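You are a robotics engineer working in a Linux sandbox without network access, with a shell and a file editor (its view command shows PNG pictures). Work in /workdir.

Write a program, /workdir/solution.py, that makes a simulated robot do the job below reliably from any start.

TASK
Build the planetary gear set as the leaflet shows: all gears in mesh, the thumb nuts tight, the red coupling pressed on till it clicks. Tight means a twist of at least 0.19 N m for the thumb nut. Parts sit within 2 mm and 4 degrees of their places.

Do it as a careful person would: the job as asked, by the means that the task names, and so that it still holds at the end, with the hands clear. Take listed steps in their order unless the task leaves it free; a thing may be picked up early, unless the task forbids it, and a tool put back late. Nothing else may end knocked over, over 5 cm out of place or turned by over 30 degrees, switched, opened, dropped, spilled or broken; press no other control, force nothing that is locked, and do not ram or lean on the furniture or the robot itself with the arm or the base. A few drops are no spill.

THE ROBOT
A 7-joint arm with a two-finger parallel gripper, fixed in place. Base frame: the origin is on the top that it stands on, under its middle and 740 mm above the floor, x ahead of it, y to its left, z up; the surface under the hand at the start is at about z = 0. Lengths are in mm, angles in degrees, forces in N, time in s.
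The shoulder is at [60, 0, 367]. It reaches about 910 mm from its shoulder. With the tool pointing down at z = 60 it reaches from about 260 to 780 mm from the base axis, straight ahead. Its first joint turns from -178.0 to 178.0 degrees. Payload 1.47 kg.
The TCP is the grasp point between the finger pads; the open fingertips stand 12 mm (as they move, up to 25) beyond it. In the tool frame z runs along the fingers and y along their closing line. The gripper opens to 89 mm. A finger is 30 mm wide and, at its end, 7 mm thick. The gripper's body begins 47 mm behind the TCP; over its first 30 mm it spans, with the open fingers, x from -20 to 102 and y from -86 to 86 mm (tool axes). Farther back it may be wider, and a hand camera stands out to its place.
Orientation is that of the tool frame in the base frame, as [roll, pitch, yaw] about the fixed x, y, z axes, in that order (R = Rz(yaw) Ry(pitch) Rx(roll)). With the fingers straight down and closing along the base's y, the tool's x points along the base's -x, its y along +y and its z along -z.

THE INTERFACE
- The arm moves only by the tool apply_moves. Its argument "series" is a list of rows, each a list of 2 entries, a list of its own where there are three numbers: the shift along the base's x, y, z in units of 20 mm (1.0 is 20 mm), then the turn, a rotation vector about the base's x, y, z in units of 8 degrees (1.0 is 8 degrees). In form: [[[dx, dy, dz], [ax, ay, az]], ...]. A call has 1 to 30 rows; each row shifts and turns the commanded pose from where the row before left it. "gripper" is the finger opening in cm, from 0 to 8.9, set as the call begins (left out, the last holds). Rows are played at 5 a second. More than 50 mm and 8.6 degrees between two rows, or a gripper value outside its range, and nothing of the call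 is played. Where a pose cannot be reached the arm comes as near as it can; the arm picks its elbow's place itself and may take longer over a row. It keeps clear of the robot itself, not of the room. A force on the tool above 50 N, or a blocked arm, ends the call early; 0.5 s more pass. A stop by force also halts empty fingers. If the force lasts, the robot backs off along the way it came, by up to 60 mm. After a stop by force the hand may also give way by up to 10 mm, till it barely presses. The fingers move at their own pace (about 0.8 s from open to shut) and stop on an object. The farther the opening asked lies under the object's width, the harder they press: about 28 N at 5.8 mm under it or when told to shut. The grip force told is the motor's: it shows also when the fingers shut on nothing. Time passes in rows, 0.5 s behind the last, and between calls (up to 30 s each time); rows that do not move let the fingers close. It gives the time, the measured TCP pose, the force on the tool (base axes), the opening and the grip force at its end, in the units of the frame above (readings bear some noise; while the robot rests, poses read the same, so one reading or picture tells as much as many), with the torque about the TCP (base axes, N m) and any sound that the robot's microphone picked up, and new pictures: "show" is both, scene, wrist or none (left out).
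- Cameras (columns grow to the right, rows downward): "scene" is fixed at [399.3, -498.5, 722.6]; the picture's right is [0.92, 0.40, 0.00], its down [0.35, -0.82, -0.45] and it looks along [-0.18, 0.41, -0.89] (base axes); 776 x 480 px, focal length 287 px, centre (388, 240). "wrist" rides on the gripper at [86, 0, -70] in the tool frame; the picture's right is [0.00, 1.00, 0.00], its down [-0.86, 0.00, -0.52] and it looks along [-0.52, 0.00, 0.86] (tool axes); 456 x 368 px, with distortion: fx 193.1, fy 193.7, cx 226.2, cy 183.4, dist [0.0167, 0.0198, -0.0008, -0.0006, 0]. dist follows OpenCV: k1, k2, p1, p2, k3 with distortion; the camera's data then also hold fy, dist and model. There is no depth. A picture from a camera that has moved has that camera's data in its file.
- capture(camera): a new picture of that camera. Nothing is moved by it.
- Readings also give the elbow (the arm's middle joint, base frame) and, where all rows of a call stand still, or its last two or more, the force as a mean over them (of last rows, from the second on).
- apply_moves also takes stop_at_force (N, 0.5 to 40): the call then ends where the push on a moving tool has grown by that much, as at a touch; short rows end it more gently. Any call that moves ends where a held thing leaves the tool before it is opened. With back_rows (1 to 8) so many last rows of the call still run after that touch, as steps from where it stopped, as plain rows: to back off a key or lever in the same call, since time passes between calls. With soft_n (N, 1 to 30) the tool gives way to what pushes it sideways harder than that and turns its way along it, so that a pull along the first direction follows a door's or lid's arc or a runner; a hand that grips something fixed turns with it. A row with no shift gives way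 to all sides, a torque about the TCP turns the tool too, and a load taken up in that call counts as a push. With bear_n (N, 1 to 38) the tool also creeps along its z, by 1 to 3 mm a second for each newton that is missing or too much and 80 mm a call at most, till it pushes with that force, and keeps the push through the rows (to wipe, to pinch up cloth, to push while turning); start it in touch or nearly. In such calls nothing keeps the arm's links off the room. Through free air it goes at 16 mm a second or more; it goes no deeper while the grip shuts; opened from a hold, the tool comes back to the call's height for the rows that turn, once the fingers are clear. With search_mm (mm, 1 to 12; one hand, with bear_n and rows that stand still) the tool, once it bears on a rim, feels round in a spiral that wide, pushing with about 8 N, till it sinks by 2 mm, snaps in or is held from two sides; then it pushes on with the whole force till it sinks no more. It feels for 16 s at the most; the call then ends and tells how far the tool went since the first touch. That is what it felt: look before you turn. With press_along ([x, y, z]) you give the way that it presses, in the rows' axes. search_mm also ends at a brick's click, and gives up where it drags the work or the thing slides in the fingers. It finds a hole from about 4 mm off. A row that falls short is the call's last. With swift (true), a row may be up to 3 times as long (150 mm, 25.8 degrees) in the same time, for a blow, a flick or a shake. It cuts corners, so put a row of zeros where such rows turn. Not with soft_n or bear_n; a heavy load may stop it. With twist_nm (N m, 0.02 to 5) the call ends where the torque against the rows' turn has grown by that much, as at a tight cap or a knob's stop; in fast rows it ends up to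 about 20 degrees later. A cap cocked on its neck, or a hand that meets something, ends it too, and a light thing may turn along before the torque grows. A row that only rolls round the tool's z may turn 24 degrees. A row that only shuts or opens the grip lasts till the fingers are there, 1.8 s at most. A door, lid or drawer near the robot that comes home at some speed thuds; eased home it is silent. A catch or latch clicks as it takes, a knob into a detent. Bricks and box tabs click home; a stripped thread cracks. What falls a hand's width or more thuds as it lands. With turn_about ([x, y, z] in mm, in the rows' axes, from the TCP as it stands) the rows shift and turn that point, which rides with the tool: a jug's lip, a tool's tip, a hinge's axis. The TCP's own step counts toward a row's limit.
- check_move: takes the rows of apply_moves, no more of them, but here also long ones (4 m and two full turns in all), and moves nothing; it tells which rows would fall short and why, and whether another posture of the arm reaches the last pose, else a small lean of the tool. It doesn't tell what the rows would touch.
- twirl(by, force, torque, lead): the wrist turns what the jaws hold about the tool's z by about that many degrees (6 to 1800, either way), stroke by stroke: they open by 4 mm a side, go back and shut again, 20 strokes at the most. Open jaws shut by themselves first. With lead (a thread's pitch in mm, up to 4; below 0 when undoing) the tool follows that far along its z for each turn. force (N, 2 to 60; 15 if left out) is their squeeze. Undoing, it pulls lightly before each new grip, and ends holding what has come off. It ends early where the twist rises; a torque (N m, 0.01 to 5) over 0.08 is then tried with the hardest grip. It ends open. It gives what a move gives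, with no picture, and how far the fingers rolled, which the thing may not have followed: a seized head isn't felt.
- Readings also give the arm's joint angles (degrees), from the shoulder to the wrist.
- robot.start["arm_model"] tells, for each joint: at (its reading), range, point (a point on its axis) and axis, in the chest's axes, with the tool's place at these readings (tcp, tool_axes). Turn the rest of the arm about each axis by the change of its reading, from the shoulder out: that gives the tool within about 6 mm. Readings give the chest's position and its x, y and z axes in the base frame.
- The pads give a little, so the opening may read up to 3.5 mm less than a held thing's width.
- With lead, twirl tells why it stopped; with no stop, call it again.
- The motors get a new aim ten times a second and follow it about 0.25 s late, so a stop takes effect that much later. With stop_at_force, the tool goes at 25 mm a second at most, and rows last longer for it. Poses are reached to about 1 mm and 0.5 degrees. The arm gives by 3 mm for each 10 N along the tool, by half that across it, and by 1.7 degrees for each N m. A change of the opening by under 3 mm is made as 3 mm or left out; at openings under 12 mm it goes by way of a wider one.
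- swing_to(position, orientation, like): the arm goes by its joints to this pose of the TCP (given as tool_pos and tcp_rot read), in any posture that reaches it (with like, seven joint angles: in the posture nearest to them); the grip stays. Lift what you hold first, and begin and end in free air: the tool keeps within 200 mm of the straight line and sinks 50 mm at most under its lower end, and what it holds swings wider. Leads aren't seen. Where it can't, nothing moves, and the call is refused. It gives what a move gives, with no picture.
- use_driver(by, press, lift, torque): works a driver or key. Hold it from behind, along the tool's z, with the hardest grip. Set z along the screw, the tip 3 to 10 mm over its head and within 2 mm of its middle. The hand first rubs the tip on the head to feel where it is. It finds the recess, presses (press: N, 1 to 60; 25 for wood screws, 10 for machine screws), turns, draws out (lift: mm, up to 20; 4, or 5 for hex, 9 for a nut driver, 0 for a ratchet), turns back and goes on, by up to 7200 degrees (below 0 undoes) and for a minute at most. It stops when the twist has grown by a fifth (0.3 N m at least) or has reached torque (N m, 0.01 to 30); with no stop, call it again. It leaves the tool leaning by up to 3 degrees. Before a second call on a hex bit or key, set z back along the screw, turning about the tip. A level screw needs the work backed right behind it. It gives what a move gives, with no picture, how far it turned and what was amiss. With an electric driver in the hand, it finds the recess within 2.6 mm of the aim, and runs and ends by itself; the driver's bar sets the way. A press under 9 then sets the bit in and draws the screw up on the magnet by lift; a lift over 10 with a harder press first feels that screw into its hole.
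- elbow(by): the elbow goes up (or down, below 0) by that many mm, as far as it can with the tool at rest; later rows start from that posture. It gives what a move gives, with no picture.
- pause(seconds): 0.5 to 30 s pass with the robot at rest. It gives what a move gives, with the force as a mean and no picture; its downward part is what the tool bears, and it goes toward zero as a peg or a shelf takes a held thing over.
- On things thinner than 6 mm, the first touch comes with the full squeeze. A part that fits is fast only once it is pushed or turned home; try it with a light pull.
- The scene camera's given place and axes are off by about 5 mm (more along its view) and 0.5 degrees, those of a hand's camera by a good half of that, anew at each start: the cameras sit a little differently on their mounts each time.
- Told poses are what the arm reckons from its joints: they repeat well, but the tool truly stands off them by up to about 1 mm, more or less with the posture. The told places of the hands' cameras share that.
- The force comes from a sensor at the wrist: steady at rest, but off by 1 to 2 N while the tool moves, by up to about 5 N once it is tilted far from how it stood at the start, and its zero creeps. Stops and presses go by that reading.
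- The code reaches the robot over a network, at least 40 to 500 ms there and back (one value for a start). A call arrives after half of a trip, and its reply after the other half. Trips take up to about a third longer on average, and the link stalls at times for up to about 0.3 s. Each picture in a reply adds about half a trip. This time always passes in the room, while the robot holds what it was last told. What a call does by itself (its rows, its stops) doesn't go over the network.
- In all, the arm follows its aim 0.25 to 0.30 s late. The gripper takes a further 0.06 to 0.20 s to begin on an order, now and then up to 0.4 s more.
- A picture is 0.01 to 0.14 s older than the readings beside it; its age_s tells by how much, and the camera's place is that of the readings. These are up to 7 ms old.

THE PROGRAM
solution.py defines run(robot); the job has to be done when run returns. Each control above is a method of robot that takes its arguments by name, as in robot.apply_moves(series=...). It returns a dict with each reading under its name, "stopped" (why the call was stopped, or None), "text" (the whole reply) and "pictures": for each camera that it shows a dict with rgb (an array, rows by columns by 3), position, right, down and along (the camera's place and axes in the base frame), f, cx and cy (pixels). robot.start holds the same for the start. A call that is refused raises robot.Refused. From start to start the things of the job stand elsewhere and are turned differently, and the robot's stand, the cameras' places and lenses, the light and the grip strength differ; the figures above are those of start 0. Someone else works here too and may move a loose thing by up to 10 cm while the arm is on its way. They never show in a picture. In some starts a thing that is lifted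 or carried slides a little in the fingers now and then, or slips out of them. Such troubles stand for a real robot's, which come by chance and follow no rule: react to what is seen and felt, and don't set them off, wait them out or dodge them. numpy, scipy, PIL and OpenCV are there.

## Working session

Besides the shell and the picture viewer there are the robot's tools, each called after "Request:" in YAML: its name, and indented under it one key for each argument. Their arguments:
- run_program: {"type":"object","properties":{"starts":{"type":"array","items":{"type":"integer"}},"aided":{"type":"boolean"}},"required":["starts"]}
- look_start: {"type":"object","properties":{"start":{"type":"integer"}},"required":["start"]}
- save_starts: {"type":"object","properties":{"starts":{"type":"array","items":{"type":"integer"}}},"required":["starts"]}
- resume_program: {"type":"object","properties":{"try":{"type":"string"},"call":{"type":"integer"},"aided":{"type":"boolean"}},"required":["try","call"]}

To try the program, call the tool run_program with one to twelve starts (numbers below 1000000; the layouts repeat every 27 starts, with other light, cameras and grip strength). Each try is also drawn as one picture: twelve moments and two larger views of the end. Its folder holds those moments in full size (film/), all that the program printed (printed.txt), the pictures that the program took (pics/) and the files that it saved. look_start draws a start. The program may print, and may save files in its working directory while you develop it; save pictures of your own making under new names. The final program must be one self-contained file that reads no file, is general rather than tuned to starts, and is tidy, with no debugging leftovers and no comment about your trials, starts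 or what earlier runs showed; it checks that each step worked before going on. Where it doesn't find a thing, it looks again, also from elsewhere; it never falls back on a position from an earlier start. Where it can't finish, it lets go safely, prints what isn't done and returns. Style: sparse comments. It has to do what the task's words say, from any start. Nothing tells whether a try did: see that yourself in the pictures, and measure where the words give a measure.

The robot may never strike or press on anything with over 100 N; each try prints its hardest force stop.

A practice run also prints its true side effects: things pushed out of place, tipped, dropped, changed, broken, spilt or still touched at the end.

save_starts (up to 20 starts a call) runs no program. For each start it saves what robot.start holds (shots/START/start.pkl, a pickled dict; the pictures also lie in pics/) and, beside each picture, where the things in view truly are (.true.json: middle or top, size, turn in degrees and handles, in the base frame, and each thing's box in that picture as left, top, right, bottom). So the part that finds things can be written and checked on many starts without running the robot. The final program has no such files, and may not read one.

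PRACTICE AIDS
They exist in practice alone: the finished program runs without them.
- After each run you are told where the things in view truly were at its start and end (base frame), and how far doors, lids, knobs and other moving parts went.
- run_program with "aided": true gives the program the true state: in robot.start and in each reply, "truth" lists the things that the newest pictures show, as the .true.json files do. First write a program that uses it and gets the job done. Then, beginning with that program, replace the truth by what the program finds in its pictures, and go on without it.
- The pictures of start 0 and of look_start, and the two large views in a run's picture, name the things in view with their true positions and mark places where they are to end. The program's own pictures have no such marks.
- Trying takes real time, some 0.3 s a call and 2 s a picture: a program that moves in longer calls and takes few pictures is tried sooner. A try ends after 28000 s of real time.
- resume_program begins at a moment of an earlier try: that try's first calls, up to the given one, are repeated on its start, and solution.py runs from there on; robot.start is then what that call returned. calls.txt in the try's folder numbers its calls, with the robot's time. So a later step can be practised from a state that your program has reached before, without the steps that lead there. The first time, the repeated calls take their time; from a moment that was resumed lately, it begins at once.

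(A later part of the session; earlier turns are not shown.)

```bash
cd /workdir && cat src/e_job.py
```

```text
# ---------------------------------------------------------------- the job

# Views of the bench: the hand's distance from the base, its offset to the side, its height and its tilt.
SURVEY = [(200, 0, 150, -22), (290, 70, 190, 5), (290, -70, 190, 5), (440, -80, 190, 22), (440, 80, 190, 22),
          (630, 70, 190, 30), (630, -70, 190, 30), (430, 0, 300, 20)]
TWISTS = {"planet": (6, -6, 12, 3, -3), "sun": (6, -6, 12, -12, 3), "cover": (1.5, -1.5, 3, -3)}
TIGHT, TIGHTEN = 0.22, 0.27
STROKE = 100.0
# What hangs from the hand travels above the tallest loose part.
LEVEL = 72
PATIENCE = 6000


class Job:
    def __init__(self, robot):
        self.start, self.arm = robot.start, Arm(robot)
        self.site = Site(Pose(np.array([2000.0, 0, 0])))
        self.planner = Planner(self.arm, self.site)
        self.held, self.width = None, 0.0
        self.surveyed, self.lost = False, []

    # -------- moving

    def raised(self, tool, level):
        """The pose, lifted till the hand and what it holds are above a level."""
        points = corners(hand_boxes(self.arm.opening))
        points = points if self.held is None else np.vstack([points, self.held.skin[::5]])
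        return tool.moved(UP * max(level - tool(points)[:, 2].min(), 0))

    def gap(self, tool, obstacles, opening=None):
        gap = box_gap(tool, hand_boxes(opening or self.arm.opening), obstacles)
        if self.held is not None:
            gap = min(gap, Thing(self.held.kind, tool @ self.held.pose).gaps(obstacles).min())
        return gap

    def route(self, goal, opening=None, step=42.0):
        """Up, round at a height that clears all that is known, and down again."""
        arm, obstacles, best = self.arm, self.site.obstacles(), (-1, None)
        # The way round the leaflet leads over the middle of the bench.
        middle = self.over_bench((arm.radius(arm.pose.p) + arm.radius(goal.p)) / 2, 0, 0, 0)
        for via, level in product(([], [middle]), range(LEVEL, 200, 12)):
            stops = [self.raised(tool, level) for tool in [arm.pose, *via, goal]]
            across = [self.raised(tool, level) for a, b in zip(stops, stops[1:]) for tool in arm.arc(a, b, step)]
            gap = min(self.gap(tool, obstacles, opening) for tool in stops[:1] + across)
            if gap > best[0]:
                best = (gap, line(arm.pose, stops[0], step) + across + line(across[-1], goal, step))
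            if gap > 9:
                break
        return best[1]

    def check_motion(self):
        if self.held is not None and self.arm.opening < self.width - 4.5:
            self.lost.append(Thing(self.held.kind, self.arm.pose @ self.held.pose))
            self.held = None
            raise Slip(f"the {self.lost[-1].kind} slipped out of the fingers")

    def travel(self, goal, opening=None):
        arm = self.arm
        options = {} if opening is None else {"gripper": min(opening / 10, 8.9)}
        heavy = self.held is not None and self.held.kind == "ring"
        arrived = arm.follow(self.route(self.raised(goal, LEVEL - 4), opening, 20 if heavy else 42), **options)
        self.check_motion()
        if arrived and np.linalg.norm(goal.p - arm.pose.p) > 3:
            self.feel(goal, 8)
        if not arrived or np.linalg.norm(goal.p - arm.pose.p) > 6:
            raise Trouble(f"the arm did not get through: {arm.stopped or 'out of reach'}")

    def feel(self, goal, force=5.0, step=5.0):
        """Moves until something is touched; tells how much of the way was left."""
        way = unit(goal.p - self.arm.pose.p)
        self.arm.move(goal, step, stop_at_force=force)
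        self.check_motion()
        return float((goal.p - self.arm.pose.p) @ way)

    def withdraw(self, height):
        """Rises straight up, or first comes out from under the robot's own plate."""
        start, obstacles = self.arm.pose, self.site.obstacles(near=self.arm.pose.p)

        def way(shift):
            out = start.moved(shift)
            return (line(start, start.moved(UP * 3)) + line(start.moved(UP * 3), out, 12)
                    + line(out, out.moved(UP * (110 - shift[2])), 20))

        if min(self.gap(start.moved(UP * z), self.site.stand) for z in range(0, 110, 10)) < 5:
            headings = self.arm.azimuth(start.p) + np.arange(-90, 91, 30)
            shifts = [polar(*option) for option in product((20, 40, 65), headings, (4, 15, 30, 45))]
            shifts += [UP * 3 - 55 * start.axis]
            path = way(max(shifts, key=lambda shift: -0.02 * np.linalg.norm(shift) + sum(
                min(self.gap(tool, obstacles), 7) - 7 for tool in way(shift))))
            self.arm.follow(path[:-1], stop_at_force=12)
        else:
            top = start.moved(UP * height)
            if not self.arm.follow(line(start, start.moved(UP * 12), 6) + [top]) and self.held is None:
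                self.arm.move(top, stop_at_force=12)
        self.check_motion()

    def over_bench(self, radius, side, z, tilt):
        ahead = self.arm.azimuth(self.site.carrier.p)
        return hand_pose(self.arm.shoulder * (1, 1, 0) + polar(radius, ahead, z) + polar(side, ahead + 90), ahead, tilt)

    def straighten(self):
        """Brings the elbow and the wrist back to their plain posture once they have wandered off."""
        arm, home = self.arm, self.over_bench(420, 0, 330, 0)
        if abs(arm.joints[2]) > 40 or abs(arm.joints[4]) > 65:
            arm.follow(self.route(home))
            for _ in range(2):
                try:
                    arm.swing(home)
                    break
                except Trouble:
                    arm.call("elbow", by=150)
            self.check_motion()

    # -------- looking

    def find_carrier(self):
        arm, pictures = self.arm, self.start["pictures"]
        views = [View(pictures["scene"]), View(pictures["wrist"], None, arm.pose, arm.opening)]
        arm.move(arm.pose.moved(UP * max(380 - arm.pose.p[2], 0)), gripper=8.9)
        for roll in (None, -90, 0, 90, 0):
            if roll is not None:
                azimuth = arm.azimuth(arm.pose.p)
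                arm.swing(hand_pose(polar(330, azimuth, 400) + arm.shoulder * (1, 1, 0), azimuth + roll))
                arm.wait(show="both")
                views = [View(arm.reply["pictures"]["scene"]), arm.look()]
            score, spot = max((carrier_spot(view) for view in views), key=lambda found: found[0])
            if score > (0.65 if roll is None else 0.5):
                self.site.carrier = Pose(spot)
                arm.swing(self.over_bench(arm.radius(spot) - 30, 0, 330, 0))
                if self.place_carrier(range(0, 360, 3)):
                    return
        raise Trouble("the carrier was not found")

    def place_carrier(self, turns):
        """Finds the carrier anew from above its last place."""
        arm, site = self.arm, self.site
        for roll in (0, 50):
            heading = arm.azimuth(site.carrier.p) + roll
            self.travel(hand_pose(site.carrier.p + UP * 215 - polar(45, heading), heading))
            view, shape = arm.look(), site.assembly()
            score, spot = carrier_spot(view)
            for centre in (spot, site.carrier.p):
                pose = edge_search([view], shape, spun(Pose(centre, site.carrier.R), turns), disc(16, 2))
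                pose = edge_fit([view], shape, pose, freedom(3, 3, 3, yaw=3))
                if edge_scores([view], shape, pose)[0] > 0.45:
                    site.carrier = Pose(pose.p * (1, 1, 0), pose.R)
                    return True
        return False

    def calibrate(self):
        arm, site, views = self.arm, self.site, []
        for roll in (100, 0, -100):
            heading = arm.azimuth(site.carrier.p) + roll
            self.travel(hand_pose(site.carrier.p + UP * 100 - polar(15, heading), heading))
            views.append(arm.look())
        # Only the square outline tells the carrier's three thirds apart.
        score, mount, pose = max((fit_mount(views, pose) for pose in spun(site.carrier, (0, 120, 240))),
                                 key=lambda fit: fit[0])
        if score < 0.42:
            raise Trouble("the pictures of the carrier do not agree")
        arm.mount, site.carrier = mount, pose

    def survey(self, shift=0):
        arm, site, views = self.arm, self.site, []
        self.straighten()
        stops = [(radius + shift, side, z, tilt) for radius, side, z, tilt in SURVEY]
        if self.lost:
            along, side, _ = spin(-arm.azimuth(site.carrier.p)) @ (self.lost[-1].middle - arm.shoulder)
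            radius, tilt = np.clip(along - 70, 270, 700), np.interp(along, (300, 500, 800), (0, 15, 30))
            stops += [(radius, np.clip(side, -40, 40) + aside, 135, tilt) for aside in (-50, 50)]
        for stop in stops:
            self.travel(self.over_bench(*stop), 89)
            views.append(arm.look())
        before = self.lost[::-1] + [thing for thing in site.loose if thing.score > SURE and thing not in self.lost]
        site.survey(views)
        self.surveyed, self.lost = True, []
        for old in before:
            expected = min(sum(thing.kind == old.kind for thing in before), site.wanted(old.kind))
            there = any(thing.score > SURE and level_gap(thing.middle, old.middle) < 10 for thing in site.loose)
            if site.count(old.kind, SURE) < expected and not there:
                spots = [old.middle] + [site.carrier.p] * int(40 < level_gap(old.middle, site.carrier.p) < 170)
                if not any(self.hunt(old, spot) for spot in spots):
                    self.lost.append(old)

    def hunt(self, thing, spot):
        """Looks from all round for a part that may lie on or against other things; tells whether it was found."""
        arm, site, views = self.arm, self.site, []
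        distance = level_gap(spot, site.carrier.p)
        spot = spot * (1, 1, 0) + UP * (15 + 0.4 * site.assembly().height * (distance < 60))
        for tool in self.planner.lookouts(spot):
            if arm.can_follow(self.route(tool, 89)):
                self.travel(tool, 89)
                views.append(arm.look())
        if len(views) < 2:
            return False
        if distance < 130 and not self.track(views) and self.place_carrier(range(-45, 46, 3)):
            self.track(views)
        known = [other for other in site.things() if other not in site.loose or other.score > SURE]
        stray = Hunt(views, thing.kind, spot, known).best()
        # Bare steel on its side shows faint edges; it counts where it was expected.
        expected = (thing.lying and np.linalg.norm(stray.middle - thing.middle) < 10
                    and stray.pose.axis @ thing.pose.axis > 0.94)
        if stray.score + 0.08 * (expected - site.doubts(stray)) < STRAY:
            return False
        thing.pose, thing.score, thing.stray = stray.pose, stray.score + SURE, True
        others = [other for other in site.loose if other.score > SURE or level_gap(thing.skin, other.middle).min() > 10]
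        rivals = [other for other in others if other.kind == thing.kind]
        if rivals and len(rivals) >= site.wanted(thing.kind):
            others.remove(min(rivals, key=lambda other: other.score))
        site.loose = [thing] + others
        return True

    def track(self, views):
        """Follows the carrier and the turn of the ring."""
        site, shape = self.site, self.site.assembly()
        if self.held is not None:
            shape = shape.behind(self.held.shape, site.carrier.inverse() @ views[0].tool @ self.held.pose)
        pose = edge_search(views, shape, [site.carrier], disc(4, 1))
        pose = edge_fit(views, shape, pose, freedom(2, 2, 1, yaw=2))
        if edge_scores(views, shape, pose)[0] < 0.3:
            return False
        site.carrier = pose
        if 0 < len(site.built) < 9:
            site.built[0].pose = self.match(views[0], site.built[0]).pose
        return True

    def match(self, view, part):
        """Draws a part of the assembly onto its edges."""
        site, period = self.site, PERIODS.get(part.kind)
        shape = part.shape.behind(site.assembly(part), part.pose.inverse())
        turns = np.arange(-period / 2, period / 2, period / 12) if part.kind in TEETH else [0]
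        pose = edge_search([view], shape, spun(site.carrier @ part.pose, turns), disc(1, 0.5))
        pose = edge_fit([view], shape, pose, freedom(0.4, 0.4, yaw=bool(period)), (1.5, 1.5))
        score = float(edge_scores([view], shape, pose)[0])
        return Thing(part.kind, Pose(part.pose.p, site.carrier.R.T @ pose.R), score)

    def inspect(self, seat):
        """Looks at a place on the carrier from up to three sides; yields the views."""
        arm, site = self.arm, self.site
        for roll in (0, -80, 80):
            spot = site.carrier(seat.p * (0.5, 0.5, 0))
            heading = arm.azimuth(spot) + roll
            tool = hand_pose(spot + UP * max(site.assembly().height + 45, seat.p[2] + 80) - polar(10, heading), heading, 5)
            self.travel(tool, 70)
            view = arm.look()
            if self.track([view]):
                yield view
            elif not self.place_carrier(range(-45, 46, 3)):
                raise Trouble("the carrier is not in its place")

    def seated(self, kind, seat):
        """The part as it is seen on its seat, if it is there."""
        for view in self.inspect(seat):
            part = self.match(view, Thing(kind, seat))
            if part.score > 0.42:
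                return part
        site, part = self.site, Thing(kind, self.site.carrier @ seat)
        self.lost = [thing for thing in self.lost if thing.kind != kind]
        if not self.hunt(part, part.pose.p):
            self.lost.append(part)
        elif np.linalg.norm(part.pose.p - site.carrier(seat.p)) < 1.5 and part.pose.lean < 4:
            site.loose.remove(part)
            return Thing(kind, Pose(seat.p, spin(part.pose.yaw - site.carrier.yaw)))
        return None

    def watch_hold(self, view):
        """Follows the held part, which may slide or swivel between the pads."""
        arm, held, tool, fits = self.arm, self.held, view.tool, hold_fits(view, self.held)
        rate = lambda seen: np.array([edge_scores([seen], held.shape, seen.tool @ fit)[0] for fit in fits])
        scores = rate(view)
        if scores[1] > scores[0] + 0.05:
            # Another background tells a true change from a chance likeness.
            arm.move(tool.moved(UP * 35))
            self.check_motion()
            scores = (scores + 2 * rate(arm.look())) / 3
            self.feel(tool, 8)
        best = int(scores[1] > scores[0] + 0.04)
        self.held = Thing(held.kind, fits[best], float(scores[best]))

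    # -------- handling

    def plan(self, thing, dragging=False):
        for grasp in self.planner.grasps(thing, bound=SLIDING * (0.5 + dragging)):
            if self.arm.can_follow(self.route(grasp.hover, grasp.opening) + [grasp.tool]):
                return grasp
        return None

    def dismiss(self, thing, why):
        self.site.dismissed.append(Thing(thing.kind, thing.pose))
< truncated lines 292-352 >
...       self.site.dismissed.append(Thing(thing.kind, thing.pose))
            self.fumbled(thing, grasp, "missed")
        # The pads have squared and centred the part.
        pose, planned = arm.pose.inverse() @ thing.pose, grasp.held
        if abs(pose.axis[1]) < 0.7:
            pose = pose.moved(0, np.degrees(np.cross(pose.axis, unit(pose.axis * (1, 0, 1)))))
        if thing.kind != "ring":
            pose.p[1] = planned.p[1]
        self.site.loose.remove(thing)
        self.held, self.width, self.site.bumps = Thing(thing.kind, pose), arm.opening, []

    def release(self, extra):
        self.held = None
        self.arm.grip(self.arm.opening + extra)
        self.withdraw(40)

    def set_down(self, shunned=None):
        """Puts the held part on the bench, as near to upright as its hold allows."""
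        arm, planner = self.arm, self.planner
        self.straighten()
        self.watch_hold(arm.look())
        place = planner.resting_place(self.held, self.width, shunned, lambda tool: arm.can_follow(self.route(tool)))
        self.travel(planner.rest_pose(self.held, self.width, *place).moved(UP * 20))
        self.watch_hold(arm.look())
        tool = planner.rest_pose(self.held, self.width, *place)
        arm.settle(tool.moved(UP * 15), 0.8)
        if self.feel(tool.moved(-UP * 8), 6 if self.held.kind == "ring" else 3, 2.5) > 15:
            self.site.bumps.append((arm.pose @ self.held.pose)(self.held.shape.skin[::20]) * (1, 1, 0))
            raise Trouble(f"the spot for the {self.held.kind} is not bare")
        thing = Thing(self.held.kind, arm.pose @ self.held.pose).settled()
        self.release(12)
        self.site.loose.append(thing)

    def pull_in(self, ring):
        """Slides the ring, which is too heavy for a tilted hand, into easy reach."""
        shift = self.planner.drag(ring)
        grasp = None if shift is None else self.approach(ring, True)
        if grasp is None:
            return False
        self.grasp(ring, grasp)
        self.arm.move(self.arm.pose.moved(shift + UP * 0.5), 5, stop_at_force=15)
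        ring = Thing("ring", self.arm.pose @ self.held.pose).settled()
        self.release(12)
        self.site.loose.append(ring)
        return True

    def lift(self, thing):
        """Picks a part up if there is room for that."""
        grasp = self.approach(thing)
        if grasp is not None:
            self.grasp(thing, grasp)
            if thing.stray and self.feel(self.arm.pose.moved(UP * 20), 14) > 3:
                self.release(6)
                self.dismiss(thing, "is stuck")
            self.withdraw(45)
        return grasp is not None

    def clear_away(self, others, thing):
        """Moves one of the parts that are in a thing's way."""
        for other in others:
            if self.lift(other):
                self.set_down(thing.middle)
                return True
        return False

    def nudge(self, thing):
        """Shifts a part that the fingers cannot get around by drawing a fingertip over it."""
        arm, plan = self.arm, self.planner.nudge(thing)
        if plan is None or not arm.can_follow(self.route(plan[0])):
            return False
        tool, shift = plan
        self.travel(tool.moved(UP * 20), 5)
        self.feel(tool.moved(-UP * 4), 3, 2.5)
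        arm.move(arm.pose.moved(-UP * 1.2))
        arm.move(arm.pose.moved(shift - UP * 0.5), 3, stop_at_force=8)
        self.withdraw(45)
        return True

    def take_off(self, stray):
        """Takes the latest part that carries no other off again, to get at what has fallen among them."""
        site, built = self.site, self.site.built
        if level_gap(stray.middle, site.carrier.p) > 55 or not site.wanted("cover"):
            return False
        for k in range(len(built) - 1, 0, -1):
            if all(level_gap(later.pose.p, built[k].pose.p) > 1 for later in built[k + 1:]):
                part = Thing(built[k].kind, site.carrier @ built[k].pose, 2 * SURE, stray=True)
                site.built, site.loose = built[:k] + built[k + 1:], site.loose + [part]
                if self.clear_away([part], stray):
                    return True
                site.built, site.loose = built, site.loose[:-1]
        return False

    def make_way(self, thing):
        ring, grasps = thing.kind == "ring", self.planner.grasps
        others = sorted((other for other in self.site.loose
                         if other is not thing and level_gap(other.skin, thing.middle).min() < 170),
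                        key=lambda other: level_gap(other.middle, thing.middle))
        if (self.clear_away((other for other in others[:4] if grasps(thing, [other], 1)), thing)
                or (ring and self.pull_in(thing))
                or (grasps(thing, others, 1, SLIDING * (0.5 + ring)) and self.clear_away(others, thing))):
            return
        if not (self.take_off(thing) or self.nudge(thing)):
            self.dismiss(thing, "cannot be reached")
        self.lost.append(thing)
        self.surveyed, self.site.bumps = False, []

    def choose(self, kind):
        """What has fallen onto the carrier, else the easiest part of a kind: it may be in the way of the others."""
        site = self.site
        for shift in (0, 35):
            if not self.surveyed:
                self.survey(shift)
                spots = [hint.middle for hint in site.hints if hint.kind == kind][:1 + bool(shift)] + [site.carrier.p]
                for spot in spots:
                    if not site.count(kind):
                        self.hunt(Thing(kind, site.carrier), spot)
            things = [thing for thing in site.loose if thing.stray and level_gap(thing.middle, site.carrier.p) < 80]
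            things = things or [thing for thing in site.loose if thing.kind == kind]
            if things:
                return min(things, key=lambda thing: abs(self.arm.radius(thing.middle) - 450) - 1000 * thing.stray
                           + 300 * (not thing.upright) + 600 * max(1.1 - thing.score, 0))
            self.surveyed = False
        raise Trouble(f"no {kind} was found")

    # -------- fitting

    def letting_go(self, kind, index):
        seat = self.site.seat(kind, index)
        return self.site.carrier @ seat.moved(UP * (HEIGHTS[kind][1] - seat.p[2]))

    def insert(self, kind, index, angle):
        """Brings the held part onto its seat; tells whether it went far enough to be let go."""
        arm, (_, goal, caught, clear) = self.arm, HEIGHTS[kind]
        period = PERIODS[kind] if kind in TWISTS else 360

        def tool(height, twist=0.0):
            seat = self.letting_go(kind, index)
            near = (arm.pose @ self.held.pose).yaw if twist is not None else seat.yaw + angle
            turned = near - seat.yaw - (wrap(near - seat.yaw, period) if kind in TWISTS else 0) + (twist or 0)
            return spun(seat, [turned])[0].moved(UP * height) @ self.held.pose.inverse()

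        self.travel(tool(max(clear, 74) - goal, None))
        for height in sorted({max(clear, 74) - goal, clear - goal}, reverse=True):
            if arm.pose.p[2] - tool(height).p[2] > 3:
                arm.move(tool(arm.pose.p[2] - tool(0).p[2]))
                if self.feel(tool(height)) > 2.5:
                    return False
            view = arm.look()
            self.check_motion()
            self.watch_hold(view)
            if not self.track([view]):
                if not self.place_carrier(range(-45, 46, 3)):
                    raise Trouble("the carrier is not in its place")
                return False
        home = tool(0)
        arm.settle(home.moved(UP * (clear - goal)))
        twists, searches = list(TWISTS.get(kind, ())), 0 if kind == "ring" else 2
        pivot = Pose(self.letting_go(kind, index).p)
        high = self.feel(home.moved(-UP * 6), 5, 2.5) - 6
        while high > 1.5:
            if twists and high < 20:
                twisted = pivot @ Pose(np.zeros(3), spin(twists.pop(0))) @ pivot.inverse() @ home
                arm.follow([arm.pose.moved(UP * 2), twisted.moved(UP * (high + 2))])
                left = self.feel(twisted.moved(-UP * 6), 5, 2.5) - 6
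            elif searches:
                searches -= 1
                arm.wait(3, bear_n=8, search_mm=4, press_along=[0, 0, -1])
                self.check_motion()
                arm.move(arm.pose.moved(UP * 0.3 * max(arm.force[2] - 1, 0)))
                left = arm.pose.p[2] - home.p[2]
                home = Pose(np.array([*arm.pose.p[:2], home.p[2]]), home.R)
            else:
                break
            high = left
        return -3.5 < high < caught - goal

    def wring(self, rest, last_heading):
        """Turns the gripped nut in small steps till it is tight or the stroke ends; tells the twist that it held."""
        arm, twists, held = self.arm, [self.arm.moment[2] - rest], 0.0
        while held < TIGHTEN and wrap(heading_of(arm.pose) - last_heading) > -6 and len(twists) < 40:
            arm.roll(-2)
            twists.append(arm.moment[2] - rest)
            held = max(held, np.mean(twists[-2:]))
        return held

    def tighten(self, seat):
        """Runs a nut down in strokes that keep the fingers off the sun's shaft; tells whether it is there."""
        arm, site = self.arm, self.site
        next(self.inspect(seat), None)
        centre = site.carrier(seat.p * (1, 1, 0) + UP * (70 + 25))
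        outward = bearing(centre - site.carrier.p)
        heading = min((outward, outward + 180), key=lambda h: abs(wrap(h - arm.azimuth(centre))))
        tool = hand_pose(centre, heading)
        self.travel(tool.moved(UP * 22), 36)
        arm.settle(tool.moved(UP * 22))
        if self.feel(tool) > 2:
            raise Trouble("the fingers do not get around the nut")
        arm.settle(tool)
        twist = 0.0
        for stroke in range(34):
            rest = arm.moment[2]
            arm.grip(0)
            if abs(arm.opening - 24) > 3:
                self.release(10)
                return False
            pace = 4.5 if twist > 0.08 else 9 if stroke > 18 else 22
            arm.roll(wrap(heading - STROKE / 2 - heading_of(arm.pose) + 90) - 90, pace, twist_nm=0.1)
            if arm.stopped:
                twist = max(twist, self.wring(rest, heading - STROKE / 2))
            if twist > TIGHTEN:
                break
            arm.roll(wrap(heading + STROKE / 2 - heading_of(arm.pose) - 90) + 90, after=3, gripper=3.0)
        self.release(7)
        if twist < TIGHT:
            raise Trouble(f"the nut holds only {twist:.2f} N m")
        return True

    def press_coupling(self, seat):
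        """Presses on the lugs with the fingertips, giving way sideways; tells whether the coupling went home."""
        next(self.inspect(seat), None)
        arm, carrier = self.arm, self.site.carrier
        home = hand_pose(carrier(seat.p + UP * (26 + tip_reach(4.5))), arm.azimuth(carrier.p))
        self.travel(home.moved(UP * 20), 4.5)
        arm.settle(home.moved(UP * 20))
        arm.wait(3)
        rest, arm.heard = arm.force, ""
        self.feel(home.moved(-UP * 5), 4, 2.5)
        for _ in range(30):
            push, off = arm.force - rest, arm.pose.p - home.p
            if "snap" in arm.heard or "click" in arm.heard or push[2] > 30 or level_gap(off, 0) > 5 or off[2] < -3:
                break
            arm.move(arm.pose.moved(push * (0.1, 0.1, 0) - UP * 1.2))
        high = arm.pose.p[2] - home.p[2]
        self.withdraw(40)
        return abs(high) < 2

    def recover(self):
        """Gets the hand empty and clear."""
        self.surveyed = False
        for _ in range(2):
            try:
                if self.held is not None:
                    self.withdraw(45)
                    return self.set_down()
            except Trouble as trouble:
                print(trouble)
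        if self.held is not None:
            self.lost.append(Thing(self.held.kind, self.arm.pose @ self.held.pose))
            self.held = None
            self.feel(self.arm.pose.moved(-UP * 150))
        return self.release(6)

    def fit(self, kind, index):
        """One try at getting a part from the bench onto its seat; tells whether it was let go there."""
        thing = self.choose(kind)
        self.straighten()
        if not self.lift(thing):
            self.make_way(thing)
            return False
        for _ in range(3 * (thing.kind == kind)):
            angle = self.planner.fitting(self.held, self.width, self.letting_go(kind, index))
            if angle is None:
                break
            if self.insert(kind, index, angle):
                self.release(6)
                return True
            self.withdraw(45)
        self.set_down()
        return False

    def secure(self, kind, seat):
        """Makes a placed part fast where it needs that; gives the part once it is seen on its seat."""
        if kind == "nut" and not self.tighten(seat):
            return None
        if kind == "coupling" and not any(self.press_coupling(seat) for _ in range(2)):
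            return None
        return self.seated(kind, seat)

    def step(self, kind, index):
        """Works at a step till it is done or an earlier one is open again."""
        site, placed, troubles = self.site, False, 0
        while site.open_steps()[:1] == [(kind, index)]:
            if troubles == 12 or self.arm.reply["clock"] > PATIENCE:
                raise Trouble(f"the {kind} could not be fitted")
            try:
                placed = placed or self.fit(kind, index)
                part = self.secure(kind, site.seat(kind, index)) if placed else None
                if part is not None:
                    site.built.append(part)
                elif placed:
                    placed = False
                    raise Trouble(f"the {kind} is not on its seat")
            except Trouble as trouble:
                print(f"{kind}: {trouble}")
                troubles += 1
                # What slips right over its seat may fall onto it.
                placed |= (isinstance(trouble, Slip) and self.lost[-1].kind == kind
                           and level_gap(self.lost[-1].middle, self.letting_go(kind, index).p) < 15)
                self.recover()

    def build(self):
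        for attempt in range(3):
            try:
                if attempt == 0 or not self.place_carrier(range(0, 360, 3)):
                    self.find_carrier()
                self.calibrate()
                break
            except Trouble:
                if attempt == 2:
                    raise
        while self.site.open_steps():
            self.step(*self.site.open_steps()[0])


def run(robot):
    job = Job(robot)
    try:
        job.build()
        print("The gear set is built.")
    except Trouble as trouble:
        print(f"Stopped: {trouble}. Not done:", ", ".join(kind for kind, _ in job.site.open_steps()))
    job.arm.move(job.arm.pose.moved(UP * max(260 - job.arm.pose.p[2], 0)))
```

```bash
cd /workdir && sed -n 286,356p src/e_job.py
```

```text
            if self.arm.can_follow(self.route(grasp.hover, grasp.opening) + [grasp.tool]):
                return grasp
        return None

    def dismiss(self, thing, why):
        self.site.dismissed.append(Thing(thing.kind, thing.pose))
        self.site.bumps = []
        self.lost.append(thing)
        raise Trouble(f"the {thing.kind} {why}")

    def sight(self, thing):
        """Places a loose part and its neighbours exactly from close by."""
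        views, site = [self.arm.look()], self.site
        for other in site.loose:
            if other is not thing and not other.stray and level_gap(other.middle, thing.middle) < 110:
                fit = appraise(views, other, 4)
                other.pose = fit.pose if fit.score > 1.05 else other.pose
        fit = appraise(views, thing, 6)
        for lean, foot in RESTS[thing.kind]:
            rival = appraise(views, best_fit(views, thing.kind, thing.middle, lean, foot), 3)
            if rival.score > fit.score + 0.1 and site.vacant(rival.middle, thing):
                fit = rival
        edges = edge_scores(views, fit.shape, fit.pose)[0]
        rating = fit.score + 0.4 * (not views[0].looks_down_on(fit.pose([0, 0, fit.shape.height / 2])))
        if edges < CRISP.get(thing.kind, 0.5) or (edges < 0.45 and rating < 0.68):
            site.loose.remove(thing)
            if rating > 0.45 and self.hunt(thing, fit.middle):
                return
            if rating < SURE:
                self.dismiss(thing, "is not where it was seen")
            site.loose.append(thing)
        thing.pose = fit.pose

    def approach(self, thing, dragging=False):
        """Brings the open hand over a part; gives the grasp, if a closer look still leaves room for one."""
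        arm = self.arm
        for looks in range(4):
            grasp = self.plan(thing, dragging)
            if grasp is None or (looks and np.linalg.norm(turn_between(arm.pose.R, grasp.tool.R)) < 15
                                 and np.linalg.norm(arm.pose.p - grasp.hover.p) < 20):
                break
            self.travel(grasp.hover, grasp.opening)
            if thing.stray or looks == 3:
                break
            self.sight(thing)
        return grasp

    def fumbled(self, thing, grasp, why):
        """Keeps the next grasp away from where the fingertips have been."""
        tips = grid([-8, 8], np.array([-1, 1]) * (grasp.opening / 2 + 4), [tip_reach(grasp.opening)])
        self.site.bumps.append(self.arm.pose(tips))
        self.lost.append(thing)
        raise Trouble(f"the fingers {why} the {thing.kind}")

    def grasp(self, thing, grasp):
        arm = self.arm
        arm.move(grasp.hover, gripper=min(grasp.opening / 10, 8.9))
        # The ring needs all the depth that the bench allows.
        deeper = 3.0 * (thing.kind == "ring")
        left = self.feel(grasp.tool.moved(deeper * grasp.tool.axis), 4) - deeper
        if left > 3:
            self.fumbled(thing, grasp, "met something on their way to")
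        if arm.stopped:
            arm.move(arm.pose.moved(UP * 0.6))
        arm.grip(0)
        if abs(arm.opening + 0.5 - grasp.width) > 3.5:
            self.site.dismissed.append(Thing(thing.kind, thing.pose))
            self.fumbled(thing, grasp, "missed")
        # The pads have squared and centred the part.
        pose, planned = arm.pose.inverse() @ thing.pose, grasp.held
        if abs(pose.axis[1]) < 0.7:
```

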